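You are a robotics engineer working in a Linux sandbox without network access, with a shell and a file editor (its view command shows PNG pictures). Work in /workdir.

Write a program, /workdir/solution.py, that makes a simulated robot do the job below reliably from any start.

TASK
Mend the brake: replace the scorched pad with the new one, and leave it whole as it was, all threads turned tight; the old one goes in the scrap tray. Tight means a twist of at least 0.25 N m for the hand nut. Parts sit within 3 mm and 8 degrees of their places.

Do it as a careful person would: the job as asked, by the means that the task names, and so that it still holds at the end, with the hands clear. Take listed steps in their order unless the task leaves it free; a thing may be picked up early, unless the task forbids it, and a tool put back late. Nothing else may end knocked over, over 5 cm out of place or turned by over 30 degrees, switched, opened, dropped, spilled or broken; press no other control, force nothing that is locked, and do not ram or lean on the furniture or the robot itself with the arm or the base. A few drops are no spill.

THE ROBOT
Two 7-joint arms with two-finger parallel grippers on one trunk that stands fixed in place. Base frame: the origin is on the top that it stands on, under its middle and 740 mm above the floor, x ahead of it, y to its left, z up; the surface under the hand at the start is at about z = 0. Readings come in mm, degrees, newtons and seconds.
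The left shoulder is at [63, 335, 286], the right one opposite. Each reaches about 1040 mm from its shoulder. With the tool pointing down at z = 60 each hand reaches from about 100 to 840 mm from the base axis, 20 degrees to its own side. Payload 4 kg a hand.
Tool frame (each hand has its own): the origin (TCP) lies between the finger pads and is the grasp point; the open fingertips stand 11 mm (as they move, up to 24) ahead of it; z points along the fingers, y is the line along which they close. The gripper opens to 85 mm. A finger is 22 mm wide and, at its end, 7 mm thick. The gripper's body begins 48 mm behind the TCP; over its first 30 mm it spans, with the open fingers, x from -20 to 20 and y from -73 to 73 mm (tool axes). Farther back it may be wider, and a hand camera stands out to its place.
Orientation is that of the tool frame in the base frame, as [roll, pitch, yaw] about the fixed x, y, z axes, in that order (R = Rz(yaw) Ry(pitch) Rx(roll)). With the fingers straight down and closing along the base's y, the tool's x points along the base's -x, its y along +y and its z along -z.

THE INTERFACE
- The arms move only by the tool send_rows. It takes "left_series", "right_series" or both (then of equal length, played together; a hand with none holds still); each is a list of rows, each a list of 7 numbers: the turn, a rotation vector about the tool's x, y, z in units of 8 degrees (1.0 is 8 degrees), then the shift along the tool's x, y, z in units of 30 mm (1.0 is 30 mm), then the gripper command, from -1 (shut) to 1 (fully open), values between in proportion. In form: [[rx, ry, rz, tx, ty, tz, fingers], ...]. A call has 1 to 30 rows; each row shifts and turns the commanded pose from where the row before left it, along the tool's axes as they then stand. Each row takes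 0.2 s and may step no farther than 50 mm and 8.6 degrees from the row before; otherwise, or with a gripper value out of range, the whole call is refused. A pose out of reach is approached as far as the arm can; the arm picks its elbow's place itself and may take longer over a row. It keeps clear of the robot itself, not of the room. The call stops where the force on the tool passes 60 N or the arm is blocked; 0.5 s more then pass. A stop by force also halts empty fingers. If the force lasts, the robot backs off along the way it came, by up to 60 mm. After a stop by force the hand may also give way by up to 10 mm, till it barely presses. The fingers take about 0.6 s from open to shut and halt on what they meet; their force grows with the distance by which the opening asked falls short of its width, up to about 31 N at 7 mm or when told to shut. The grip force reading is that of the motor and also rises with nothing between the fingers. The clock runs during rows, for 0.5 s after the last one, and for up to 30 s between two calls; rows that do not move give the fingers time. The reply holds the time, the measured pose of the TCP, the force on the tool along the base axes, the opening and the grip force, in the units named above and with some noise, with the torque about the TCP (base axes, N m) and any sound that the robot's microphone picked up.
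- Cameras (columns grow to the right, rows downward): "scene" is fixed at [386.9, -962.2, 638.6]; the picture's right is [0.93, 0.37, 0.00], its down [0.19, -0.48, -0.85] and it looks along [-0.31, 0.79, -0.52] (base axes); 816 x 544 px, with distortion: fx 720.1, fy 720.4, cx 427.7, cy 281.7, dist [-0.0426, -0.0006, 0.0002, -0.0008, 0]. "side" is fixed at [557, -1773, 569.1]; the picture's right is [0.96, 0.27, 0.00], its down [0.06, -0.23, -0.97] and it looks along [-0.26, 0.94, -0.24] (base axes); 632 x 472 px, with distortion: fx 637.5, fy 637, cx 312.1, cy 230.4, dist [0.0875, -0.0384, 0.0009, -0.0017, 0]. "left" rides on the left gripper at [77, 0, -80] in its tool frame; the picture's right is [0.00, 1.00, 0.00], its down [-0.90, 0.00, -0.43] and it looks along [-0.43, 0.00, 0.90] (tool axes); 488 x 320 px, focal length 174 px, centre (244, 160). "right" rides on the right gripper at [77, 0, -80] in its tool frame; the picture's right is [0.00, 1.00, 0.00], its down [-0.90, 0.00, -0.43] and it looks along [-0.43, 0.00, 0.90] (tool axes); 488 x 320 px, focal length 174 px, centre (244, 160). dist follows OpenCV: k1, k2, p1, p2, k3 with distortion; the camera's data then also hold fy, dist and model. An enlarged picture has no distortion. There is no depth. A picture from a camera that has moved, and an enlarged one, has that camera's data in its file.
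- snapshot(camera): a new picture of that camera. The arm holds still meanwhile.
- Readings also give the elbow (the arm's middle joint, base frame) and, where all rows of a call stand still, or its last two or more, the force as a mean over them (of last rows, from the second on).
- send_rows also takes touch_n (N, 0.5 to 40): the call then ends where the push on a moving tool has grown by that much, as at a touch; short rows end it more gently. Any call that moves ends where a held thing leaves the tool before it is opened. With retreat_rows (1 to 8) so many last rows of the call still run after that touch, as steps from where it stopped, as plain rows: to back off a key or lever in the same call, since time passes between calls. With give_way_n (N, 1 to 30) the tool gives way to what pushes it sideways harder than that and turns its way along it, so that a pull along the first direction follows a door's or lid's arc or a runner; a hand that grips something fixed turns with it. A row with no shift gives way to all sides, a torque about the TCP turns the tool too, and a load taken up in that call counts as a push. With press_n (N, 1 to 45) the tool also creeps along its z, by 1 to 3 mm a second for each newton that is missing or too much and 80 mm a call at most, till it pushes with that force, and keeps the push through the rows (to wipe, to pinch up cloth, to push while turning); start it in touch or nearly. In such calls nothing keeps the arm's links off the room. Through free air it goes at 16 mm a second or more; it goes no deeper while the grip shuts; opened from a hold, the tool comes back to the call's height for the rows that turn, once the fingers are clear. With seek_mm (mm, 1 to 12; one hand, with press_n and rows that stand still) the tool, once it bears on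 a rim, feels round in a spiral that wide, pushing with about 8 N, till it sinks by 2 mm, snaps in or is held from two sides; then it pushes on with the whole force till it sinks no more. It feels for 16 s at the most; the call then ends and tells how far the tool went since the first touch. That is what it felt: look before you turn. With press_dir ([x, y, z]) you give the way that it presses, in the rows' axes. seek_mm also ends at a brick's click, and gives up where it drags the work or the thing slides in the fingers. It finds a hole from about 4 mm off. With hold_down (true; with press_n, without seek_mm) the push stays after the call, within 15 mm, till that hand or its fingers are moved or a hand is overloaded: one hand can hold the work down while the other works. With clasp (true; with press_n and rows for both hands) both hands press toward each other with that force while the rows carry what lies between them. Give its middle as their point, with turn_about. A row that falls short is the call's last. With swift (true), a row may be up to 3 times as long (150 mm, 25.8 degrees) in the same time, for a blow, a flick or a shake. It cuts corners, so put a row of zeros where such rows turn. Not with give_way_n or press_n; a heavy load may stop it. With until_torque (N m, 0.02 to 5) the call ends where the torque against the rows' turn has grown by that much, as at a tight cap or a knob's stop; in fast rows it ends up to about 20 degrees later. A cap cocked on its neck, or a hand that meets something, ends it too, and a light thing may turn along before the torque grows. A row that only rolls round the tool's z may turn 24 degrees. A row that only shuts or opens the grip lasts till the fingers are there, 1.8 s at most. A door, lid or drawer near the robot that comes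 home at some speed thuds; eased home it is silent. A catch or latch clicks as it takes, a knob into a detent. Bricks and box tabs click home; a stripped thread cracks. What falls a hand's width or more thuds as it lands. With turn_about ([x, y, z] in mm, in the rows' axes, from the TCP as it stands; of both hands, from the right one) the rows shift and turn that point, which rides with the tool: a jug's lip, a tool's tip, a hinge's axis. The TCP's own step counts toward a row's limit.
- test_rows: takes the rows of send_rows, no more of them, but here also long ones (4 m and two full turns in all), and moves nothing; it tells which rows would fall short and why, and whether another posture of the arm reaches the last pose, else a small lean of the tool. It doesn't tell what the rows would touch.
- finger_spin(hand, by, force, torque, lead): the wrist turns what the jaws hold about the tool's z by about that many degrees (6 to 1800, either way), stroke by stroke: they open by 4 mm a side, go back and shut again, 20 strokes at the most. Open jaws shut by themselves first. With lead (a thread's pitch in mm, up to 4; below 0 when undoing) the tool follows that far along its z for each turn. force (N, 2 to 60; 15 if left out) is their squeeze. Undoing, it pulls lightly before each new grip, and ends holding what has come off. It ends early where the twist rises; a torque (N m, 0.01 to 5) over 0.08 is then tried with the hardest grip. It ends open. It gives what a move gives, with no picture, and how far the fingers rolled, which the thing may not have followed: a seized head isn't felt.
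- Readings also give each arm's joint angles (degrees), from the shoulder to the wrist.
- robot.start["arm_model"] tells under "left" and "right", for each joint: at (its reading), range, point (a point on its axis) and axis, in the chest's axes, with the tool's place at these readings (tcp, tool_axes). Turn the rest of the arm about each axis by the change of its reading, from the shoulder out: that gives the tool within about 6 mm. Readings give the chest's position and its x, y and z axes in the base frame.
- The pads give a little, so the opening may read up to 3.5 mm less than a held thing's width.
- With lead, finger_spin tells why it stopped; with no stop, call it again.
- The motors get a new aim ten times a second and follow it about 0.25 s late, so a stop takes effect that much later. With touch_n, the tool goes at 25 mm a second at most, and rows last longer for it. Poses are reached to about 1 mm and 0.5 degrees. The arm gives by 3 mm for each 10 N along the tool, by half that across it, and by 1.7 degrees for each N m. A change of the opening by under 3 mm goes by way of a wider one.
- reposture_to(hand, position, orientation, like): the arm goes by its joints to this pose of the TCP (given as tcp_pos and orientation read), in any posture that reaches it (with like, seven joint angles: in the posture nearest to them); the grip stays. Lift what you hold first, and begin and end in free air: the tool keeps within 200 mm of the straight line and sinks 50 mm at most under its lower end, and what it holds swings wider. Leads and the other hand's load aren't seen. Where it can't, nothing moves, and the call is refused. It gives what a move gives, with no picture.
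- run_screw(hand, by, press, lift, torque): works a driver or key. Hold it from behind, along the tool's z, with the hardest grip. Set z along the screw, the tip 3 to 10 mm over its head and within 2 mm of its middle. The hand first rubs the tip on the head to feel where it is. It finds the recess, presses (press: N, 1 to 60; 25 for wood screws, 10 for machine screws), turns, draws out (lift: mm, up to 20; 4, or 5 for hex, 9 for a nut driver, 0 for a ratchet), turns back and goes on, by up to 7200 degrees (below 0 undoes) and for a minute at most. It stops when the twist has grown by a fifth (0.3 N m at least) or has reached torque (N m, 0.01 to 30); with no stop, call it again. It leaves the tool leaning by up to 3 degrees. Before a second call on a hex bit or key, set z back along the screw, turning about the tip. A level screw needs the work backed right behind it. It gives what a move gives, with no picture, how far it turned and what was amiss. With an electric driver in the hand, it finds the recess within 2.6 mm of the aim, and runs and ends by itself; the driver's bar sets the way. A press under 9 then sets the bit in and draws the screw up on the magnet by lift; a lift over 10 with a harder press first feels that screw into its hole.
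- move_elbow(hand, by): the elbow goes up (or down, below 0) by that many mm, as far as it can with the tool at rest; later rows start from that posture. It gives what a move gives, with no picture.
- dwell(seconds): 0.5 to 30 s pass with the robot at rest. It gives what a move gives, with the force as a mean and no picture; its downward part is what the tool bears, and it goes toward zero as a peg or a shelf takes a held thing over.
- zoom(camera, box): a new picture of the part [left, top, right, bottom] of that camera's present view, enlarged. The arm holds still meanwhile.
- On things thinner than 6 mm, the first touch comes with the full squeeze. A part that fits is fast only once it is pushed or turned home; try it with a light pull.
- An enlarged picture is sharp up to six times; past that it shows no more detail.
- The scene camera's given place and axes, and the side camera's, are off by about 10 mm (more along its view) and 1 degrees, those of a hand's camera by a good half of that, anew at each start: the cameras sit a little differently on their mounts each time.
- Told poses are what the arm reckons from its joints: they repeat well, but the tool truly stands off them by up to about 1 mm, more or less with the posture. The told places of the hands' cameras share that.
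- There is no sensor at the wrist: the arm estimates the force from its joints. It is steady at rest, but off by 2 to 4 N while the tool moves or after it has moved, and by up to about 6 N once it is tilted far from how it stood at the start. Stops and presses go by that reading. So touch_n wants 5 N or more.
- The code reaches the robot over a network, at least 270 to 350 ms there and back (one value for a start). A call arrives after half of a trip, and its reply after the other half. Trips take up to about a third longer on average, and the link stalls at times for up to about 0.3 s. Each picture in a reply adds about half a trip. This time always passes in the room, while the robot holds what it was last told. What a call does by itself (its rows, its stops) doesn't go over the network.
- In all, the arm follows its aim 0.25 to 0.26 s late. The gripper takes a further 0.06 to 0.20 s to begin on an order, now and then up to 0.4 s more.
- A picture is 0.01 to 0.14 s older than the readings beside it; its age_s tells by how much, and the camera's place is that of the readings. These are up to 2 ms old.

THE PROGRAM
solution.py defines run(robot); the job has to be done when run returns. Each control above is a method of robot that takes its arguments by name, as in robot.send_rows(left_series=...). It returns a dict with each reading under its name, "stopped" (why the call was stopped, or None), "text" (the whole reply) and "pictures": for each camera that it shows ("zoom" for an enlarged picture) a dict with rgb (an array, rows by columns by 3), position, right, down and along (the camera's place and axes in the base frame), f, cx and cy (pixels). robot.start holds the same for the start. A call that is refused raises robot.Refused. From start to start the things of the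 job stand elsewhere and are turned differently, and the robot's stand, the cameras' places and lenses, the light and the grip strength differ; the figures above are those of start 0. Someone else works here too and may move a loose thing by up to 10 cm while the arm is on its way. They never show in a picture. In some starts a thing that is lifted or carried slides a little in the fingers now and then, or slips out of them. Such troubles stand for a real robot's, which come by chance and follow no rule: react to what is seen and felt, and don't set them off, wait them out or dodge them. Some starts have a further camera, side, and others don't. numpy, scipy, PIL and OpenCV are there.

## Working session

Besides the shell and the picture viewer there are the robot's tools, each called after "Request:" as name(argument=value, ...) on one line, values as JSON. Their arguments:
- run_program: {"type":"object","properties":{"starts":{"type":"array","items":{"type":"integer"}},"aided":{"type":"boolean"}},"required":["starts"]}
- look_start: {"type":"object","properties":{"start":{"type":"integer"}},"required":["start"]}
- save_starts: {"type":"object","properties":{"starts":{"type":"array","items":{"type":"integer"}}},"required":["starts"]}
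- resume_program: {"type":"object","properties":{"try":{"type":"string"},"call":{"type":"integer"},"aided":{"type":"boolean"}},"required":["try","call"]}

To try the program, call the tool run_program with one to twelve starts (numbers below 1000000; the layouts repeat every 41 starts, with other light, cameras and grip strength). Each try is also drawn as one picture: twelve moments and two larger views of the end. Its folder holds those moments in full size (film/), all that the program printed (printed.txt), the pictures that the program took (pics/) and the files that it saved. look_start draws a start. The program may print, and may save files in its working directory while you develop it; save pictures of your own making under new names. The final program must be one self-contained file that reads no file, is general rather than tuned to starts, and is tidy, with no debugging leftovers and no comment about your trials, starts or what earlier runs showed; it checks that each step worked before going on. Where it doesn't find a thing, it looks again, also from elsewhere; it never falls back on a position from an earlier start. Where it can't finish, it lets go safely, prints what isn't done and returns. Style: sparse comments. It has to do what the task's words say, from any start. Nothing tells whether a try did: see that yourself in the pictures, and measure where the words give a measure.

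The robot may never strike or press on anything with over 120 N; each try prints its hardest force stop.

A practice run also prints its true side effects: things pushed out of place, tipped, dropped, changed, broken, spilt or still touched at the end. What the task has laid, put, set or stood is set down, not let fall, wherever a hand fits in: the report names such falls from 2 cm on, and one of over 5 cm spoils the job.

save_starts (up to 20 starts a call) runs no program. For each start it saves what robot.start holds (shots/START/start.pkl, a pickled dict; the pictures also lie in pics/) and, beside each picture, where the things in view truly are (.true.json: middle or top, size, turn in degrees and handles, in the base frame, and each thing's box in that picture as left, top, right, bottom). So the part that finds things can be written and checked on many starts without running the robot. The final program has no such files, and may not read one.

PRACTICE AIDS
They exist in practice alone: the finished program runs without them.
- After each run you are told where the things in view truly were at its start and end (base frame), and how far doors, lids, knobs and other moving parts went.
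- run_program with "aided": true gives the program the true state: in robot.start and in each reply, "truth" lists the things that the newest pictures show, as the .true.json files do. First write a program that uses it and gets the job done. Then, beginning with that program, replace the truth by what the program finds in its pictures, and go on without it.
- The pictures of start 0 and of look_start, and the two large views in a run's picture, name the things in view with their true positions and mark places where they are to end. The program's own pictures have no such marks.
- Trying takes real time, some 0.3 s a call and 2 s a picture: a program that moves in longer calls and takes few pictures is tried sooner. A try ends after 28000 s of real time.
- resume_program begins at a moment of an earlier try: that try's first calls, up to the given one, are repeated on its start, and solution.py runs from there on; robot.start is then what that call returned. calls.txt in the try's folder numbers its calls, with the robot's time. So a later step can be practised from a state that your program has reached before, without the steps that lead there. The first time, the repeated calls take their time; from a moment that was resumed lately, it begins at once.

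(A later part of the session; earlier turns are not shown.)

```bash
cd /workdir && ls && cat build.sh && wc -l src/* && cat src/a_model.py
```

```text
__pycache__
build.sh
dev
mont.py
pics
runs
shots
solution.py
src
start0
tab.py
#!/bin/bash
cd /workdir && cat src/[a-z]_*.py > solution.py && python -m py_compile solution.py && wc -l solution.py
  165 src/a_model.py
  362 src/b_vision.py
  126 src/c_room.py
  332 src/d_arm.py
  539 src/e_job.py
   80 src/z_dev.py
 1604 total
"""Replace the scorched pad of the coil feed brake.

Lengths are in mm, angles in degrees. A tool pose is [x, y, z, heading, lean]:
the heading is where the hand's camera stands, the lean is about the closing line.
"""
from dataclasses import dataclass
from itertools import islice

import cv2
import numpy as np
from scipy import ndimage
from scipy.optimize import least_squares
from scipy.spatial.transform import Rotation

UP = np.array([0.0, 0.0, 1.0])
OPEN = 85.0


class Trouble(Exception):
    """A step did not work."""


class Dropped(Trouble):
    """A part has left the fingers."""


# ---------------------------------------------------------------- the things

@dataclass(frozen=True)
class Part:
    name: str
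    colour: str
    barrels: tuple      # (radius, bottom, top), from the lowest up
    bore: float
    width: float        # between the shut fingers
    tips: float         # height of the fingertips when it is gripped
    seat: float         # height of its underside in the brake
    lobes: int = 0

    @property
    def radius(self):
        return max(b[0] for b in self.barrels)

    @property
    def height(self):
        return self.barrels[-1][2]

    @property
    def waist(self):
        """Height of the middle of what the fingers cover."""
        return (self.tips + self.height) / 2


NUT = Part("hand nut", "black", ((14.0, 0, 4), (20.0, 4, 17.5)), 5.3, 41.5, 2.5, 93.0, lobes=7)
COLLAR = Part("thrust collar", "brass", ((19.6, 0.5, 9.5),), 10.7, 38.5, 1.5, 83.0)
SPRING = Part("brake spring", "red", ((17.2, 2, 18),), 10.8, 33.5, 3.0, 63.0)
PLATE = Part("pressure plate", "steel", ((60.0, 0, 5), (18.3, 5, 21)), 10.7, 36.5, 7.0, 42.0)
OLD_PAD = Part("scorched pad", "black", ((14.0, 0.5, 19.5),), 0.0, 28.0, 10.0, 22.0)
NEW_PAD = Part("new pad", "orange", ((14.0, 0.5, 19.5),), 0.0, 28.0, 10.0, 22.0)
STACK = (PLATE, SPRING, COLLAR, NUT)

BASE_HALF, BASE_TOP = 85.0, 10.0
DISC = (68.5, 10.0, 21.5)
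SHAFT = ((10.0, 22.0, 89.0), (5.0, 89.0, 107.5))
POCKET_RING = 44.0
PITCH = 1.5
TRAY_HALF, TRAY_RIM, TRAY_FLOOR = (60.0, 50.0), 30.0, 4.0
LEAFLET_HALF, LEAFLET_FOOT, LEAFLET_RIDGE, LEAFLET_TOP = 210.0, 96.5, 37.5, 265.0


# ---------------------------------------------------------------- geometry

def wrap(angle):
    return (angle + 180.0) % 360.0 - 180.0


def bearing(v):
    v = np.asarray(v, float)
    return np.degrees(np.arctan2(v[..., 1], v[..., 0]))


def level(angle):
    a = np.radians(angle)
    return np.stack([np.cos(a), np.sin(a), np.zeros_like(a)], -1)


def at(xy, z=0.0):
    return np.array([xy[0], xy[1], z], float)


def turned(angle):
    return np.stack([level(angle), level(np.asarray(angle) + 90.0), level(angle) * 0 + UP], -1)


def tool_axes(heading, lean):
    out, t = level(heading), np.radians(lean)[..., None]
    x = np.cos(t) * out + np.sin(t) * UP
    z = np.sin(t) * out - np.cos(t) * UP
    return np.stack([x, np.cross(z, x), z], -1)


def norm(v):
    return np.linalg.norm(v, axis=-1)


def raised(pose, by):
    return pose + np.array([0, 0, by, 0, 0])


def tip_ahead(opening):
    """How far the fingertips stand ahead of the TCP."""
    return np.sqrt(57.1 ** 2 - (opening / 2 - 5.3) ** 2) - 32.3


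def grid(*axes):
    return np.stack(np.meshgrid(*axes, indexing="ij"), -1).reshape(-1, len(axes))


def span(half, step):
    n = int(round(half / step))
    return np.arange(-n, n + 1) * float(step)


def circle(radius, z, n=24):
    return radius * level(np.arange(n) * 360.0 / n) + z * UP


def outline(corners, n):
    """Points along the sides of a polygon, and the sides' directions."""
    a = np.array(corners, float)
    side = np.roll(a, -1, 0) - a
    points = a[:, None] + np.linspace(0.08, 0.92, n)[None, :, None] * side[:, None]
    return points.reshape(-1, 3), np.repeat(side / np.linalg.norm(side, axis=1)[:, None], n, 0)


def rectangle(half, z):
    return [(sx * half[0], sy * half[1], z) for sx, sy in ((-1, -1), (1, -1), (1, 1), (-1, 1))]


LEAFLET_FACE = np.array([(-LEAFLET_HALF, -LEAFLET_FOOT, 0), (LEAFLET_HALF, -LEAFLET_FOOT, 0),
                         (LEAFLET_HALF, LEAFLET_RIDGE, LEAFLET_TOP),
                         (-LEAFLET_HALF, LEAFLET_RIDGE, LEAFLET_TOP)])


def on_bench(place):
    """Axes and origin of a thing that stands at [x, y, yaw]."""
    return turned(place[2]), at(place)


def in_base(points, place):
    axes, origin = on_bench(place)
    return np.asarray(points, float) @ axes.T + origin


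def finger_solids(opening):
    """Corners of the convex pieces of the gripper that its own camera sees, in the tool frame."""
    tip, y = tip_ahead(opening), opening / 2
    pieces = [grid([-38, 38], [-42, 42], [-70, -52]), grid([-20, 20], [-42, 42], [-70, -46])]
    for s in (-1, 1):
        pieces += [np.vstack([grid([-11.5, 11.5], [s * y, s * (y + 7.5)], [tip - 42, tip - 5]),
                              grid([-8, 8], [s * y, s * (y + 7.5)], [tip - 1.5])]),
                   grid([-9, 9], [s * (y + 6), s * (y + 14)], [tip - 42, tip - 11]),
                   np.vstack([grid([-15, 15], [s * y, s * (y + 20)], [tip - 37]),
                              grid([-21, 21], [s * 5, s * 78], [-60])])]
    return pieces
```

```bash
cd /workdir && cat src/b_vision.py
```

```text
# ---------------------------------------------------------------- pictures

HUES = {"red": (3, 11), "orange": (29, 9), "brass": (44, 9), "blue": (208, 20)}


HAND_CAMERA = np.array([77.0, 0.0, -80.0])
HAND_CAMERA_AXES = np.array([[0, 1, 0], [-0.9027, 0, -0.4304], [-0.4304, 0, 0.9027]]).T
HAND_FOCAL, HAND_PICTURE = 173.5, np.array([488, 320])


class View:
    """One picture, with the correction of its camera's place: a shift and a turn in the camera's axes."""

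    def __init__(self, picture, shift=0.0, mount=None):
        self.rgb = np.asarray(picture["rgb"], np.float32) / 255
        self.eye = np.array(picture["position"], float) + shift
        self.axes = np.array([picture[k] for k in ("right", "down", "along")], float).T
        self.fixed = mount is None
        if not self.fixed:
            tool_turn = self.axes @ HAND_CAMERA_AXES.T
            self.tool = tool_turn, self.eye - tool_turn @ HAND_CAMERA
            self.eye = self.eye + self.axes @ mount[:3]
            self.axes = self.axes @ Rotation.from_rotvec(mount[3:], degrees=True).as_matrix()
        self.f = np.array([picture["f"], picture.get("fy", picture["f"])], float)
        self.centre = np.array([picture["cx"], picture["cy"]], float) - 0.5
        self.dist = picture.get("dist")
        self.tone = cv2.GaussianBlur(np.log(self.rgb + 0.06), (0, 0), 0.9)
        self.free = np.ones(self.rgb.shape[:2], np.float32)
        self.maps = {}

    def project(self, points):
        d = (points - self.eye) @ self.axes
        xy = d[..., :2] / np.maximum(d[..., 2:], 1.0)
        if self.dist is not None:
            r2 = np.minimum((xy ** 2).sum(-1, keepdims=True), 1.5)
            xy = xy * (1 + self.dist[0] * r2 + self.dist[1] * r2 ** 2)
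        return np.clip(xy * self.f + self.centre, -9e3, 9e3)

    def scale(self, point):
        return self.f[0] / max((point - self.eye) @ self.axes[:, 2], 30.0)

    def hide(self, solid):
        solid = solid[(solid - self.eye) @ self.axes[:, 2] > 10]
        if len(solid) > 2:
            cv2.fillConvexPoly(self.free, cv2.convexHull(np.round(self.project(solid)).astype(np.int32)), 0)

    @staticmethod
    def read(image, uv):
        flat = uv.reshape(-1, 2).astype(np.float32)
        padded = np.resize(flat, (len(flat) // 1024 + 1, 1024, 2))
        got = cv2.remap(image, padded, None, cv2.INTER_LINEAR)
        return got.reshape(-1, *image.shape[2:])[:len(flat)].reshape(*uv.shape[:-1], *image.shape[2:])

    def tint(self, colour):
        """How much each pixel is of this colour, from 0 to 1."""
        if colour not in self.maps:
            rgb = cv2.GaussianBlur(self.rgb, (0, 0), 0.7)
            top = rgb.max(2)
            dull = (top - rgb.min(2) < 0.3 * top) & (top > 0.15) & (self.free > 0)
            grey = np.median(rgb[dull], 0) if dull.sum() > 500 else np.full(3, 0.4)
            hue, sat, val = cv2.split(cv2.cvtColor((rgb * (grey.mean() / grey) ** 0.5).astype(np.float32),
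                                                   cv2.COLOR_RGB2HSV))
            val = val / grey.mean()
            if colour == "black":
                tint = np.clip((0.75 - val) / 0.2, 0, 1) * np.clip((0.6 - sat) / 0.15, 0, 1)
            elif colour == "steel":
                tint = np.clip((val - 0.45) / 0.2, 0, 1) * np.clip((0.4 - sat) / 0.1, 0, 1)
            else:
                middle, half = HUES[colour]
                tint = (np.clip((half + 4 - abs(wrap(hue - middle))) / 6, 0, 1)
                        * np.clip((sat - 0.3) / 0.15, 0, 1) * np.clip((val - 0.1) / 0.1, 0, 1))
            self.maps[colour] = tint.astype(np.float32)
        return self.maps[colour] * self.free

    def shown(self, colour, points):
        """The share of this colour among the points in sight, and the share in sight."""
        uv = self.project(points)
        seen = self.read(self.free, uv).mean(-1)
        return self.read(self.tint(colour), uv).mean(-1) / np.maximum(seen, 0.3), seen

    def contour(self, points, tangents, blur):
        """How well edges run through the points, from 0 to 1."""
        key = round(float(blur), 1)
        if key not in self.maps:
            tone = cv2.GaussianBlur(self.tone, (0, 0), key)
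            gx, gy = (cv2.Sobel(tone, -1, *d, scale=np.hypot(key, 1.2) / 8) for d in ((1, 0), (0, 1)))
            self.maps[key] = np.dstack([(gx * gx).sum(2), (gx * gy).sum(2), (gy * gy).sum(2)])
        uv = self.project(points)
        t = self.project(points + tangents) - uv
        t /= np.linalg.norm(t, axis=-1, keepdims=True) + 1e-6
        xx, xy, yy = np.moveaxis(self.read(self.maps[key], uv), -1, 0)
        across = xx * t[..., 1] ** 2 - 2 * xy * t[..., 0] * t[..., 1] + yy * t[..., 0] ** 2
        match = np.maximum(2 * across - xx - yy, 0) / (xx + yy + 1e-6)
        strength = np.sqrt(xx + yy)
        free = self.read(self.free, uv)
        return (match ** 2 * strength / (strength + 0.08) * free).sum(-1) / np.maximum(
            free.sum(-1), 0.6 * free.shape[-1])


class Body:
    """The edges of a thing that is made of upright barrels and straight lines."""

    def __init__(self, barrels=(), bores=(), lines=()):
        self.barrels = [(*b, 0.0, 0.0, 0)[:6] for b in barrels]
        points, tangents = [p for p, _ in lines], [t for _, t in lines]
        rims = [(r, z, x, y, lobes) for r, z0, z1, x, y, lobes in self.barrels for z in (z0, z1)]
        for r, z, x, y, lobes in rims + [(r, z, 0.0, 0.0, 0) for r, z in bores]:
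            n = int(20 + r * 1.6)
            wave = 1.0 * np.cos(lobes * np.arange(n) * 2 * np.pi / n) if lobes else np.zeros(n)
            ring = circle(1.0, 0.0, n) * (r + wave)[:, None] + [x, y, z]
            along = np.roll(ring, -1, 0) - np.roll(ring, 1, 0)
            points.append(ring)
            tangents.append(along / np.linalg.norm(along, axis=1)[:, None])
        self.points, self.tangents = np.vstack(points), np.vstack(tangents)

    def in_sight(self, points, eye):
        ray = eye - points
        rise = np.where(abs(ray[:, 2]) < 1e-3, 1e-3, ray[:, 2])
        seen = np.ones(len(points), bool)
        for r, z0, z1, x, y, lobes in self.barrels:
            t0, t1 = np.sort([(z - points[:, 2]) / rise for z in (z0 + 0.3, z1 - 0.3)], 0).clip(0, 1)
            off = points[:, :2] - [x, y]
            t = np.clip(-(off * ray[:, :2]).sum(1) / ((ray[:, :2] ** 2).sum(1) + 1e-6), t0, t1)
            miss = np.linalg.norm(off + t[:, None] * ray[:, :2], axis=1)
            seen &= (t1 <= t0) | (miss > r - (1.3 if lobes else 0.2))
        return seen

    def edges(self, view, axes, origin):
        """The edges that the view can see, in the body's own frame."""
        eye = (view.eye - origin) @ axes
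        points, tangents = [self.points], [self.tangents]
        for r, z0, z1, x, y, lobes in self.barrels:
            away = np.hypot(eye[0] - x, eye[1] - y)
            if z1 - z0 > 8 and away > 1.5 * r and not lobes:
                for sign in (-1, 1):
                    foot = r * level(bearing(eye[:2] - [x, y]) + sign * np.degrees(np.arccos(r / away)))
                    heights = np.arange(z0 + 2, z1 - 1, 3.0)
                    points.append(foot + [x, y, 0] + heights[:, None] * UP)
                    tangents.append(np.tile(UP, (len(heights), 1)))
        points, tangents = np.vstack(points), np.vstack(tangents)
        seen = self.in_sight(points, eye)
        return points[seen], tangents[seen]


def barrels_of(part, lift=0.0):
    return [(r, z0 + lift, z1 + lift, 0.0, 0.0, part.lobes if r == part.radius else 0)
            for r, z0, z1 in part.barrels]


def body_of(part):
    bores = [(part.bore, z) for z in (part.barrels[0][1], part.height)] if part.bore else []
    return Body(barrels_of(part), bores)


BASE_EDGES = outline(rectangle((BASE_HALF, BASE_HALF), BASE_TOP - 0.5), 22)
WHOLE_BRAKE = Body([DISC] + [b[:5] + (0,) for part in STACK for b in barrels_of(part, part.seat)],
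                   [(NUT.bore, NUT.seat + NUT.height)], [BASE_EDGES])
POCKETS = circle(POCKET_RING, 0.0, 6)
OPEN_BRAKE = Body([DISC, *SHAFT] + [(NEW_PAD.radius, 30.0, NEW_PAD.seat + NEW_PAD.height, x, y, 0)
                                    for x, y, _ in POCKETS])
TRAY = Body(lines=[outline(rectangle(TRAY_HALF, TRAY_RIM), 16)])
LEAFLET = Body(lines=[outline(LEAFLET_FACE, 40)])


def trace(view, body, axes, origin, reach):
    """Pairs the body's edge points with the picture's edges up to `reach` pixels off."""
    points, tangents = body.edges(view, axes, origin)
    uv = view.project(points @ axes.T + origin)
    t = view.project((points + tangents) @ axes.T + origin) - uv
    normal = t[:, ::-1] * [1, -1] / (np.linalg.norm(t, axis=1, keepdims=True) + 1e-9)
    steps = span(reach + 1.5, 0.5)
    comb = uv[:, None] + steps[None, :, None] * normal[:, None]
    keep = view.read(view.free, comb).min(1) > 0.9
    points, uv, normal, comb = points[keep], uv[keep], normal[keep], comb[keep]
    profile = view.read(view.tone, comb)
    slope, steps = np.linalg.norm(profile[:, 4:] - profile[:, :-4], axis=2), steps[2:-2]
    a, b, c = slope[:, :-2], slope[:, 1:-1], slope[:, 2:]
    peak = np.where((b >= a) & (b > c), b / (b + 0.15), 0) * np.exp(-(steps[1:-1] / reach) ** 2)
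    rows, best = np.arange(len(uv)), peak.argmax(1)
    a, b, c = a[rows, best], b[rows, best], c[rows, best]
    off = steps[1:-1][best] + np.clip(0.25 * (a - c) / np.minimum(a - 2 * b + c, -1e-6), -0.5, 0.5)
    weight = np.where((peak[rows, best] > 0) & (b > 0.03), b / (b + 0.1), 0)
    return points, uv + off[:, None] * normal, normal, weight


def misfit(view, pairs, axes, origin):
    points, target, normal, weight = pairs
    return ((view.project(points @ axes.T + origin) - target) * normal).sum(1) * weight


def fit(views, body, pose_of, guess, sigma, reaches=(7, 4, 2.5, 2.5)):
    """Fits the numbers that `pose_of` turns into the body's pose; gives them and the share of edges met."""
    x = guess = np.array(guess, float)
    for reach in reaches:
        traced = [(view, trace(view, body, *pose_of(x), reach)) for view in views]

        def residuals(numbers):
            pose = pose_of(numbers)
            return np.concatenate([misfit(view, pairs, *pose) for view, pairs in traced]
                                  + [(numbers - guess) / sigma * 0.5])
        x = least_squares(residuals, x, loss="cauchy", f_scale=reach / 5, max_nfev=20).x
    weight = np.concatenate([pairs[3] for _, pairs in traced])
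    met = (weight > 0) & (abs(residuals(x)[:len(weight)]) < 1.3 * weight)
    return x, met.sum() / max(len(met), 30)


def match(view, body, pose_of, guesses, step):
    """Scores many guesses at once. They must differ little in how the view sees the body."""
    axes, origin = pose_of(guesses[len(guesses) // 2])
    points, tangents = body.edges(view, axes, origin)
    blur = np.clip(0.5 * step * view.scale(origin), 0.8, 6)
    thin = max(len(points) // 120, 1)
    axes, origin = (np.array(a) for a in zip(*map(pose_of, guesses)))
    turn = axes.transpose(0, 2, 1)
    return view.contour(points[::thin] @ turn + origin[:, None], tangents[::thin] @ turn, blur)


def align(view, body, place, half, step, yaws=(0.0,)):
    """Finds a body that stands on the bench near [x, y, yaw]."""
    guesses = grid(span(half, step), span(half, step), yaws) + place
    best = guesses[match(view, body, on_bench, guesses, step).argmax()]
    return fit([view], body, on_bench, best, np.array([10, 10, 10]))


def finger_edges(opening):
    """The light side faces of the finger pads and the far edges of their inner faces, in the tool frame."""
    tip, lines = tip_ahead(opening), []
    for s in (-1, 1):
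        inner, outer = s * (opening / 2 + 1.3), s * (opening / 2 + 6.45)
        lines.append(outline([(11, inner, tip - 5.6), (11, outer, tip - 5.6),
                              (11, outer, tip - 39.6), (11, inner, tip - 39.6)], 10))
        lines.append((grid([-11], [s * (opening / 2 + 0.8)], tip - np.linspace(8, 30, 8)), np.tile(UP, (8, 1))))
    return Body(lines=lines)


def mount_by_fingers(view, opening):
    """The correction of a hand camera's place, from where it sees its own fingers, and the share of edges met."""
    axes, (tool_turn, tcp) = view.axes, view.tool

    def shifted(m):
        return tool_turn, tcp - axes @ m[:3]

    def pose_of(m):
        back = axes @ Rotation.from_rotvec(m[3:], degrees=True).as_matrix().T @ axes.T
        return back @ tool_turn, view.eye + back @ (shifted(m)[1] - view.eye)

    body, best = finger_edges(opening), np.zeros(3)
    for half, step in ((18, 1.5), (3, 0.6)):
        guesses = grid(span(half, step), span(half, step), span(half * 1.2, 2 * step)) + best
        best = guesses[match(view, body, shifted, guesses, step).argmax()]
    return fit([view], body, pose_of, np.r_[best, 0, 0, 0], np.array([9, 9, 9, 0.25, 0.25, 0.4]), (7, 5, 3, 2.5))


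# ---------------------------------------------------------------- finding things

def patch(radius, z):
    return np.vstack([circle(radius, z, 8), circle(radius / 2, z, 4)])


def brake_look(view, spots):
    def share(colour, points):
        return view.shown(colour, spots[:, None] + points)[0]
    blue = share("blue", circle(66, 19, 24)) - share("blue", np.vstack([circle(100, 5, 12), circle(25, 47, 6)]))
    stack = sum(share(part.colour, circle(part.radius * 0.8, part.seat + part.height / 2, 6)) for part in STACK[1:])
    return np.maximum(blue, 0) * (1 + stack) / 2


def tray_look(view, spots):
    inside = view.shown("red", spots[:, None] + patch(42, 20))[0]
    return np.maximum(inside - view.shown("red", spots[:, None] + circle(92, 20, 12))[0], 0) ** 2


def part_look(part):
    def look(view, spots):
        ring = circle((part.radius + part.bore) / 2, part.height * 0.8, 10)
        inside = view.shown(part.colour, spots[:, None] + ring)[0]
        around = view.shown(part.colour, spots[:, None] + circle(part.radius + 22, part.height / 2, 12))[0]
        return np.maximum(inside - 2 * around, 0)
    return look


def vote(views, look, allowed=None, count=1):
    """Bench places where the views, each within its own error, agree on a thing; the best first."""
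    step = 6
    xs, ys = np.arange(-300.0, 760, step), span(800, step)
    spots = np.c_[grid(xs, ys), np.zeros(len(xs) * len(ys))]
    total = np.zeros((len(xs), len(ys)))
    for view in views:
        score = look(view, spots).reshape(total.shape)
        slack, trust = (13, 0.6) if view.fixed else (5, 1.0)
        total += trust * (ndimage.maximum_filter(score, slack) + (0.05 if view.fixed else 0.3) * score)
    total = ndimage.gaussian_filter(total, 0.8).ravel()
    if allowed is not None:
        total *= allowed(spots)
    found = []
    while len(found) < count and total.max() > 0.12:
        spot = spots[total.argmax()]
        found.append(spot[:2])
        total[np.linalg.norm(spots - spot, axis=1) < 70] = 0
    return found


def find_leaflet(views, brake):
    """The leaflet's [x, y, yaw], by the step from its white face to what lies round it."""
    rim, along = outline(LEAFLET_FACE, 7)
    normal = np.cross(LEAFLET_FACE[1] - LEAFLET_FACE[0], LEAFLET_FACE[3] - LEAFLET_FACE[0])
    inward = np.cross(normal / np.linalg.norm(normal), along)

    def score(places, margin, some):
        turn = turned(places[:, 2]).transpose(0, 2, 1)
        origin = (places * [1, 1, 0])[:, None]
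        total = np.zeros(len(places))
        for view in some:
            pale = np.log(cv2.GaussianBlur(cv2.dilate(view.rgb.min(2), np.ones((3, 3))), (0, 0), 1) + 0.06)
            white = np.percentile(pale, 97)
            inner, outer = (view.project((rim + s * margin * inward) @ turn + origin) for s in (1, -1))
            seen = view.read(view.free, inner) * view.read(view.free, outer)
            face = view.read(pale, inner)
            step = np.clip(face - view.read(pale, outer), -0.15, 0.4)
            total += (seen * np.where(step > 0, step * np.clip((face - white + 0.5) / 0.3, 0, 1), step)).mean(1)
        return total

    places = grid(span(480, 24), span(480, 24), np.arange(0.0, 360, 7.5))
    facing = -(places[:, :2] * level(places[:, 2] + 90)[:, :2]).sum(1)
    places = places[facing < -130] + [*brake[:2], 0]
    coarse = np.concatenate([score(some, 26, views) for some in np.array_split(places, 8)])
    near = grid(span(16, 8), span(16, 8), span(4, 2))
    places = (places[np.argsort(-coarse)[:25], None] + near).reshape(-1, 3)
    best = places[score(places, 14, views).argmax()]
    close = [view for view in views if not view.fixed]
    places = best + grid(span(28, 4), span(28, 4), span(4, 1))
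    best = places[(score(places, 7, close) + 0.3 * score(places, 12, views)).argmax()]
    return fit(close, LEAFLET, on_bench, best, np.array([5, 5, 2]), (3, 2))[0]


def spins(part):
    return np.arange(7) * 360.0 / part.lobes / 7 if part.lobes else np.zeros(1)


def face_of(part):
    radius, _, top = max(part.barrels)
    return circle(0.35 * max(part.bore, radius / 2) + 0.6 * radius, top, 12)


def measure_standing(view, part, near, half, floor=0.0):
    """Where an upright part stands, within `half` of `near`; None if it is not there."""
    def pose_of(x):
        return turned(x[2]), at(x, floor)

    body = body_of(part)
    step = np.clip(half / 14, 1.5, 4.0)
    guesses = grid(span(half, step), span(half, step), spins(part)[::2]) + at(near)
    score = match(view, body, pose_of, guesses, step)
    score *= 0.2 + view.shown(part.colour, (guesses * [1, 1, 0])[:, None] + face_of(part) + floor * UP)[0]
    best = guesses[score.argmax()]
    guesses = grid(span(step, 1), span(step, 1), spins(part)) + at(best)
    best = guesses[match(view, body, pose_of, guesses, 1).argmax()]
    best, met = fit([view], body, pose_of, best, np.full(3, 10.0), (5, 3, 2.5))
    share, seen = view.shown(part.colour, at(best, floor) + face_of(part))
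    note("standing", part.name, best, met, share, seen)
    return best[:2] if met > 0.5 and share > 0.6 and seen > 0.5 else None
```

```bash
cd /workdir && cat src/c_room.py src/d_arm.py
```

```text
# ---------------------------------------------------------------- the room

UPPER_ARM, FOREARM, WRIST = 421.0, 314.5, 309.6
LEAFLET_SOLID = np.vstack([outline(LEAFLET_FACE, 9)[0], LEAFLET_FACE, rectangle((LEAFLET_HALF, LEAFLET_FOOT), 0)])


def joined(a, b):
    """Distance to what two solids share, from the distances to each."""
    return np.hypot(np.maximum(a, 0), np.maximum(b, 0)) + np.minimum(np.maximum(a, b), 0)


def to_post(points, xy, radius, top):
    return joined(norm(points[..., :2] - xy[:2]) - radius, points[..., 2] - top)


def to_block(points, place, half, top):
    x, y, z = np.moveaxis((points - at(place)) @ turned(place[2]), -1, 0)
    return joined(joined(abs(x) - half[0], abs(y) - half[1]), z - top)


def to_rod(points, a, b, radius):
    t = np.clip(((points - a) * (b - a)).sum(-1) / ((b - a) ** 2).sum(-1), 0, 1)
    return norm(points - a - t[..., None] * (b - a)) - radius


def to_leaflet(points, place):
    x, y, z = np.moveaxis((points - at(place)) @ turned(place[2]), -1, 0)
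    slopes = [((s * y - LEAFLET_FOOT) * LEAFLET_TOP + z * run) / np.hypot(LEAFLET_TOP, run)
              for s, run in ((-1, LEAFLET_FOOT + LEAFLET_RIDGE), (1, LEAFLET_FOOT - LEAFLET_RIDGE))]
    return joined(abs(x) - LEAFLET_HALF, np.max(slopes + [z - LEAFLET_TOP], 0))


def to_mast(points):
    return np.min([to_post(points, np.zeros(2), 45, 90), to_block(points, (-22.0, 0.0, 0.0), (93, 28), 110),
                   to_rod(points, np.array([-5.0, 0, 110]), np.array([-160.0, 0, 740]), 18)], 0)


def to_shoulder(points, shoulder):
    return np.minimum(to_post(points, shoulder, 47, shoulder[2]), norm(points - shoulder) - 60)


def hand_balls(opening):
    """[x, y, z, radius] of balls that fill the wrist, the cameras and the gripper, in the tool frame."""
    tip, y = tip_ahead(opening), opening / 2
    balls = [(0, 0, z, 39) for z in range(-105, -270, -32)]
    balls += [(0, 0, -WRIST, 55), (0, 0, -66, 20), (82, 0, -92, 19), (85, 0, -112, 19), (55, 0, -100, 14),
              (-44, 0, -92, 13), (-44, 0, -114, 13), (58, 0, -152, 22)]
    for s in (-1, 1):
        balls += [(58, s * 28, -152, 22), (0, s * 25, -64, 21), (0, s * (40 + 0.14 * opening), -62, 21),
                  (0, s * (y + 12), tip - 48, 17), (0, s * (y + 6), tip - 26, 11),
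                  (4, s * (y + 4), tip - 8, 7), (-4, s * (y + 4), tip - 8, 7)]
    return np.array(balls, float)


def load_balls(part):
    """The same for a part, in its own frame."""
    rings = [np.c_[circle(r - 7, z0 + 7, int(r / 2.5)), np.full(int(r / 2.5), 8.0)] for r, z0, _ in part.barrels]
    return np.vstack(rings)


def highest_elbow(shoulder, wrist):
    reach = norm(wrist - shoulder)[..., None]
    ahead = (wrist - shoulder) / reach
    along = (UPPER_ARM ** 2 - FOREARM ** 2 + reach ** 2) / (2 * reach)
    above = UP - ahead[..., 2:] * ahead
    above /= norm(above)[..., None]
    return shoulder + along * ahead + np.sqrt(np.maximum(UPPER_ARM ** 2 - along ** 2, 0)) * above


class Room:
    """What is known to stand on the bench. Places are [x, y, yaw]."""

    def __init__(self):
        self.shoulders = []
        self.brake = self.leaflet = self.tray = None
        self.surveyed = False
        self.stack = list(STACK)
        self.loose = {}

    def gap(self, points, skip=()):
        """How far the points are from the things, less a margin for each."""
        if not self.surveyed:
            return points[..., 2] - LEAFLET_TOP - 10
        gaps = [to_leaflet(points, self.leaflet) - 16]
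        if "tray" not in skip:
            gaps.append(to_block(points, self.tray, TRAY_HALF, TRAY_RIM) - 6)
        if "brake" not in skip:
            gaps += [to_block(points, self.brake, (BASE_HALF, BASE_HALF), BASE_TOP + 3) - 4,
                     to_post(points, self.brake, DISC[0], PLATE.seat) - 5]
            gaps += [to_post(points, self.brake, r, part.seat + top) - 5
                     for part in self.stack for r, _, top in part.barrels]
        if "shaft" not in skip:
            gaps += [to_post(points, self.brake, r, top) - 3 for r, _, top in SHAFT]
        gaps += [to_post(points, spot, r, spot[2] + top) - 4
                 for part, spot in self.loose.items() if part not in skip for r, _, top in part.barrels]
        return np.min(gaps, 0)

    def before_wall(self, points):
        """The wall runs behind the leaflet; all that is known is that it lies behind it and both arms."""
        if self.leaflet is None:
            return points[..., 0] + 300
        back = level(self.leaflet[2] + 90 if not self.surveyed else self.brake[2] + 90)
        limit = max((in_base(LEAFLET_SOLID, self.leaflet) @ back).max(), (np.array(self.shoulders) @ back).max() + 75)
        return limit - points @ back

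    def inside(self, spots):
        """How far the spots lie within the box, square to the brake, round all that stands on the bench."""
        feet = [circle(45, 0, 8) + at(xy) for xy in [(0, 0), *self.shoulders]]
        feet += [in_base(LEAFLET_SOLID, self.leaflet), in_base(rectangle(TRAY_HALF, 0), self.tray),
                 in_base(rectangle((BASE_HALF, BASE_HALF), 0), self.brake)]
        axes = turned(self.brake[2])[:, :2]
        feet, spots = np.vstack(feet) @ axes, spots @ axes
        mid = at(self.brake) @ axes  # TEMP
        return np.minimum(spots - mid - [-600, -250], mid + [600, 450] - spots).min(-1)

    def free_spots(self, part):
        """Bench places for a part, with the cost of each."""
        spots = np.pad(grid(span(450, 10), span(450, 10)), ((0, 0), (0, 1))) + at(self.brake)
        inside = self.inside(spots) - part.radius
        gap = np.min([self.gap(spots, [part]), to_mast(spots) - 6]
                     + [to_shoulder(spots, shoulder) - 10 for shoulder in self.shoulders], 0) - part.radius
        good = (inside > 0) & (gap > 4)
        cost = 0.3 * norm(spots - at(self.brake)) + 2.5 * np.maximum(32 - gap, 0) + 0.6 * np.maximum(70 - inside, 0)
        return spots[good], cost[good]


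# ---------------------------------------------------------------- the arms

HEADINGS = np.arange(-180.0, 180.0, 15.0)
SHUT = 0.0


@dataclass
class Hold:
    """A part in the fingers: the middle of its underside in the tool frame, and the lean that keeps it upright."""
    part: Part
    offset: np.ndarray
    lean: float

    def poses(self, spots, headings, leans=None):
        """Tool poses that bring the underside to the spots: one for each spot, heading and lean."""
        spots = np.atleast_2d(spots)
        index, heading, lean = grid(np.arange(len(spots)), headings, [self.lean] if leans is None else leans).T
        return np.c_[spots[index.astype(int)] - tool_axes(heading, lean) @ self.offset, heading, lean]

    def balls(self):
        balls = load_balls(self.part)
        return np.c_[balls[:, :3] @ tool_axes(0.0, self.lean) + self.offset, balls[:, 3]]


def grasps(part, spots, headings, leans):
    """Tool poses for gripping an upright part."""
    ahead = tip_ahead(part.width) - (part.waist - part.tips)
    return Hold(part, ahead * UP, 0.0).poses(spots + part.waist * UP, headings, leans)


class Arm:
    def __init__(self, robot, readings, room, name):
        self.robot, self.readings, self.room, self.name = robot, readings, room, name
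        model = robot.start["arm_model"][name]
        self.shoulder = at(model["point"][0]) + readings["chest position"]
        self.roll_sense = np.sign(model["axis"][6][2])
        self.other = self.hold = None
        self.opening = OPEN
        self.aim = self.tool()
        self.mount = np.zeros(6)
        picture = robot.start["pictures"][name]
        self.shift = self.aim[1] - View(picture, 0.0, self.mount).tool[1]
        self.mount = mount_by_fingers(View(picture, self.shift, self.mount), self.read("gripper_width"))[0]
        room.shoulders.append(self.shoulder)

    def read(self, what):
        return np.array(self.readings[f"{self.name}_{what}"], float)

    def tool(self):
        return Rotation.from_euler("xyz", self.read("orientation"), degrees=True).as_matrix(), self.read("tcp_pos")

    def pose(self, tool=None):
        axes, tcp = tool or self.tool()
        return np.r_[tcp, bearing(axes[:, 1]) + 90, np.degrees(np.arcsin(axes[2, 0]))]

    def underside(self):
        axes, tcp = self.tool()
        return tcp + axes @ self.hold.offset

    # ---- pictures

    def view(self, picture):
        view = View(picture, self.shift, self.mount)
        for solid in finger_solids(self.read("gripper_width")):
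            view.hide(solid @ view.tool[0].T + view.tool[1])
        return view

    def picture(self, target=None, radius=0.0):
        """The whole view, or an enlarged one of what lies within `radius` of the target."""
        if target is None:
            return self.robot.snapshot(camera=self.name)["pictures"][self.name]
        axes, tcp = self.tool()
        d = (axes.T @ (target - tcp) - HAND_CAMERA) @ HAND_CAMERA_AXES - self.mount[:3]
        scale = HAND_FOCAL / max(d[2], 30.0)
        half = HAND_PICTURE / 2 * np.clip(radius * scale * 2 / HAND_PICTURE[1], 1 / 6, 1)
        middle = np.clip(HAND_PICTURE / 2 + d[:2] * scale, half, HAND_PICTURE - half)
        box = [int(v) for v in np.r_[middle - half, middle + half]]
        return self.robot.zoom(camera=self.name, box=box)["pictures"]["zoom"]

    def look(self, target=None, radius=0.0):
        return self.view(self.picture(target, radius))

    def calibrate(self):
        axes, tcp = self.tool()
        picture = self.picture(tcp - 8 * axes[:, 2], 46)
        mount, met = mount_by_fingers(View(picture, self.shift, np.zeros(6)), self.read("gripper_width"))
        note("mount", self.name, self.mount, mount, met)
        if met > 0.7:
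            self.mount = mount

    # ---- rows

    def row(self, turn=(0, 0, 0), shift=(0, 0, 0)):
        return [*(np.array(turn) / 8), *(np.array(shift) / 30), 2 * self.opening / OPEN - 1]

    def rows_through(self, poses):
        rows, (axes, tcp) = [], self.aim
        for pose in poses:
            ahead = tool_axes(pose[3], pose[4])
            rows.append(self.row(Rotation.from_matrix(axes.T @ ahead).as_rotvec(degrees=True), axes.T @ (pose[:3] - tcp)))
            axes, tcp = ahead, pose[:3]
        return rows

    def rows_to(self, goal, step=40.0):
        start = self.pose(self.aim)
        change = np.r_[goal[:3] - start[:3], wrap(goal[3:] - start[3:])]
        count = int(max(norm(change[:3]) / step, norm(change[3:]) / 7.5)) + 1
        return self.rows_through(start + change * np.arange(1, count + 1)[:, None] / count)

    def rows_round(self, angle, rise):
        """Rows that turn the upright tool counter-clockwise, as seen from above, and raise it."""
        count = int(abs(angle) / 20.5) + 1
        return [self.row((0, 0, -angle / count), (0, 0, -rise / count))] * count

    def series(self, rows):
        return {f"{self.name}_series": [[float(v) for v in row] for row in rows]}

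    def send(self, rows, **options):
        """Plays the rows; gives "touch" or "short" if they did not all run, else None."""
        for first in range(0, len(rows), 30):
            some = rows[first:first + 30]
            reply = self.robot.send_rows(**self.series(some), **options)
            self.readings.update(reply)
            axes, tcp = start = self.aim
            for row in some:
                tcp = tcp + axes @ row[3:6] * 30
                axes = axes @ Rotation.from_rotvec(np.multiply(row[:3], 8), degrees=True).as_matrix()
            self.aim = axes, tcp
            stopped, short = reply["stopped"], "out of reach" in reply["text"]
            if stopped and "row's line" in stopped:
                way = (tcp - start[1]) / max(norm(tcp - start[1]), 1e-6)
                self.aim = axes, start[1] + way * ((self.tool()[1] - start[1]) @ way)
            elif stopped or short:
                self.aim = self.tool()
            if self.hold and self.read("gripper_width") < self.hold.part.width - 8:
                self.lose()
            if stopped and not options:
                raise Trouble(f"the {self.name} arm was stopped: {stopped}")
            if stopped or short:
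                return "touch" if stopped else "short"
        return None

    def lose(self):
        part, spot = self.hold.part, self.underside()
        self.hold, self.room.loose[part] = None, at(spot)
        dropped(self, part, spot)
        self.robot.send_rows(**self.series([self.row()]))
        self.aim = self.tool()
        raise Dropped(f"the {part.name} slipped out of the fingers")

    def line(self, goal, step=40.0):
        if self.send(self.rows_to(goal, step)):
            raise Trouble(f"the {self.name} hand fell short")

    def rise(self, by, step=15.0):
        self.line(raised(self.pose(self.aim), by), step)

    def feel_down(self, goal, force=8.0):
        """Lowers the tool to the goal or till it touches; tells whether it touched."""
        ended = self.send(self.rows_to(goal, 4.0), touch_n=force)
        if ended == "short":
            raise Trouble(f"the {self.name} hand fell short")
        return ended == "touch"

    def seek(self, width=5.0):
        down = [float(v) for v in -self.tool()[0][2]]
        self.send([self.row()] * 3, press_n=8, seek_mm=width, press_dir=down)
        self.aim = self.tool()

    def open(self, opening):
        self.hold = None
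        if opening != self.opening:
            self.opening = opening
            self.send([self.row()])

    def shut(self, part, spot):
        """Grips the part whose underside is at the spot."""
        self.open(SHUT)
        if abs(self.read("gripper_width") - part.width) > 4:
            self.open(part.width + 20)
            raise Trouble(f"the fingers missed the {part.name}")
        self.note_hold(part, spot)

    def note_hold(self, part, spot):
        axes, tcp = self.tool()
        self.hold = Hold(part, axes.T @ (spot - tcp) * [1, 0, 1], self.pose(self.aim)[4])

    def raise_elbow(self):
        axes, tcp = self.tool()
        if self.read("elbow")[2] < highest_elbow(self.shoulder, tcp - WRIST * axes[:, 2])[2] - 20:
            self.readings.update(self.robot.move_elbow(hand=self.name, by=300))

    # ---- planning

    def to_arm(self, points):
        axes, tcp = self.tool()
        elbow, wrist = self.read("elbow"), tcp - WRIST * axes[:, 2]
        return np.min([to_rod(points, self.shoulder, elbow, 50), to_rod(points, elbow, wrist, 50),
                       to_rod(points, wrist, tcp, 60), to_rod(points, tcp - 70 * axes[:, 2], tcp - 150 * axes[:, 2], 100)], 0)

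    def clearance(self, poses, skip=(), opening=None, hold=None):
        """The least room to spare, in reach and round the arm, at each pose."""
        hold = hold or self.hold
        balls = hand_balls(opening or self.read("gripper_width"))
        if hold:
            balls = np.vstack([balls, hold.balls()])
        axes, tcp = tool_axes(poses[:, 3], poses[:, 4]), poses[:, :3]
        hand = tcp[:, None] + balls[:, :3] @ axes.transpose(0, 2, 1)
        wrist = tcp - WRIST * axes[..., 2]
        elbow = highest_elbow(self.shoulder, wrist)
        links = ([self.shoulder + t * (elbow - self.shoulder) for t in (0.4, 0.6, 0.8, 1.0)]
                 + [elbow + t * (wrist - elbow) for t in (0.25, 0.5, 0.75)])
        points = np.concatenate([hand, np.stack(links, 1)], 1)
        gaps = [self.room.gap(points, skip), self.room.before_wall(points), to_mast(points) - 4,
                to_shoulder(points, self.other.shoulder) - 2]
        if "arm" not in skip:
            gaps.append(self.other.to_arm(points) - 2)
        around = np.min(gaps, 0) - np.r_[balls[:, 3], np.full(len(links), 50.0)]
        own = np.minimum(to_shoulder(hand, self.shoulder), to_rod(hand, self.shoulder, elbow[:, None], 50)) - balls[:, 3]
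        reach = norm(wrist - self.shoulder)
        bend = np.degrees(np.arccos(np.clip(((wrist - elbow) * axes[..., 2]).sum(1) / FOREARM, -1, 1)))
        twist = wrap(poses[:, 3] - bearing(wrist - self.shoulder))
        return np.min([around.min(1), own.min(1) - 2, reach - 248, 728 - reach, 2 * (114 - bend), 168 - abs(twist)], 0)

    def spare(self, goals, rise, skip=(), opening=None, hold=None):
        """The clearance on the way down to each goal."""
        steps = [self.clearance(raised(goals, by), skip, opening, hold) for by in np.linspace(0, rise, 1 + int(rise / 30 + 0.9))]
        return np.min(steps, 0)

    def polar(self, pose):
        """[radius, azimuth, z, twist, lean] about the arm's base."""
        out = pose[:2] - self.shoulder[:2]
        return np.array([norm(out), bearing(out), pose[2], wrap(pose[3] - bearing(out)), pose[4]])

    def trail(self, knots, step):
        """Poses through polar knots, at most `step` mm and a fifth as many degrees apart."""
        points = []
        for a, b in zip(knots, knots[1:]):
            d = b - a
            length = norm([d[0], np.radians(d[1]) * max(a[0], b[0]), d[2]])
            count = int(np.ceil(max(length, 5 * np.hypot(d[1] + d[3], d[4])) / step - 1e-3))
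            points += [a + d * (i + 1) / count for i in range(count)]
        radius, azimuth, z, twist, lean = np.array(points or knots[-1:]).T
        return np.c_[self.shoulder[:2] + radius[:, None] * level(azimuth)[:, :2], z, azimuth + twist, lean]

    def routes(self, goal):
        """Clear routes to the goal: up, over and down if that will do, else by way of a third place."""
        a, b = self.polar(self.pose(self.aim)), self.polar(goal)
        roll = self.roll_sense * self.read("joint angles")[6]
        a[3] = roll + wrap(a[3] - roll)

        def mixed(place, z, turn):
            return np.r_[place[:2], z, turn[3:]]

        def shapes():
            lowest = max(a[2], b[2])
            for z in [lowest] + [z for z in (110, 150, 190, 240, 300, 370) if z > lowest + 10]:
                up, over = mixed(a, z, a), mixed(b, z, b)
                yield from ([up, over], [up, mixed(a, z, b), over], [up, mixed(b, z, a), over])
            chance = np.random.default_rng(0)
            for spread in np.linspace(0.3, 1.3, 150):
                via = (a + b) / 2 + spread * chance.normal(size=5) * [90, 12, 0, 60, 5]
                za, via[2], zb = chance.uniform([a[2], lowest, b[2]], lowest + 160 * spread)
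                yield [mixed(a, za, a), mixed(via, via[2], a if chance.random() < 0.5 else via), via, mixed(b, zb, b)]

        least = min(self.clearance(np.array([self.pose(self.aim), goal])).min(), 3.0) - 2.0
        for shape in shapes():
            knots = [a, *shape, b]
            if all(self.clearance(self.trail(knots, step)).min() > least for step in (60, 14)):
                yield self.trail(knots, 39)

    def passes(self, rows):
        return "would fall short" not in self.robot.test_rows(**self.series(rows))["text"]

    def detour(self, spots):
        """The cost of places that the mast cuts off from this arm."""
        return 400.0 * (np.sign(self.shoulder[1]) * bearing(spots[:, :2] - self.shoulder[:2]) < -106)

    def ranked(self, goals, cost, rise, skip=(), opening=None):
        """The goals that are clear, the best first."""
        here = self.polar(self.pose())
        twist = wrap(goals[:, 3] - bearing(goals[:, :2] - self.shoulder[:2]))
        cost = cost + 0.08 * abs(twist - here[3]) + 0.04 * abs(twist) + self.detour(goals)
        order, found = np.argsort(cost), []
        for some in np.array_split(order, len(order) // 600 + 1):
            spare = self.spare(goals[some], rise, skip, opening)
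            found += [(cost[i] + 2.5 * max(22 - s, 0), i) for i, s in zip(some, spare) if s > 0]
            if len(found) > 150:
                break
        return goals[[i for _, i in sorted(found)]]

    def approach(self, goals, cost=0.0, rise=0.0, skip=(), opening=None):
        """Goes to `rise` above the best goal that can be reached and gives that goal; None if there is none."""
        self.raise_elbow()
        failed = []
        for goal in self.ranked(goals, cost, rise, skip, opening):
            if len(failed) > 11:
                break
            if any(norm(goal[:3] - bad[:3]) < 30 and norm(wrap(goal[3:] - bad[3:]) * [1, 6]) < 20 for bad in failed):
                continue
            kept, self.opening = self.opening, opening or self.opening
            for route in islice(self.routes(raised(goal, rise)), 3):
                thinned = route[::-len(route) // 28][::-1]
                if self.passes(self.rows_through([*thinned, goal])):
                    if self.send(self.rows_through(route)):
                        break
                    self.aim = self.aim[0], self.aim[1] + 0.3 * (self.tool()[1] - self.aim[1])
                    if opening and abs(self.read("gripper_width") - opening) > 4:
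                        self.send([self.row()])
                    return goal
            self.opening = kept
            failed.append(goal)
        return None

    def go(self, goals, cost=0.0, rise=0.0, skip=(), opening=None):
        goal = self.approach(goals, cost, rise, skip, opening)
        if goal is None:
            raise Trouble(f"the {self.name} arm finds no way there")
        return goal

    def stand_aside(self, places):
        """Moves hand and elbow away from where the other arm is to work."""
        here = self.polar(self.pose())
        radius, azimuth, twist = grid([320, 400, 480], np.arange(-160.0, 161, 10), [np.clip(here[3], -140, 140)]).T
        tcp = at(self.shoulder, 305) + radius[:, None] * level(azimuth)
        elbow = highest_elbow(self.shoulder, tcp + WRIST * UP)
        off = [norm(p[:, None, :2] - np.array([place[:2] for place in places])).min(1) for p in (elbow, tcp)]
        cost = 0.25 * abs(azimuth - here[1]) - np.minimum(off[0], 350) - 0.5 * np.minimum(off[1], 450)
        self.go(np.c_[tcp, azimuth + twist, 0 * twist], cost)
        self.raise_elbow()
```

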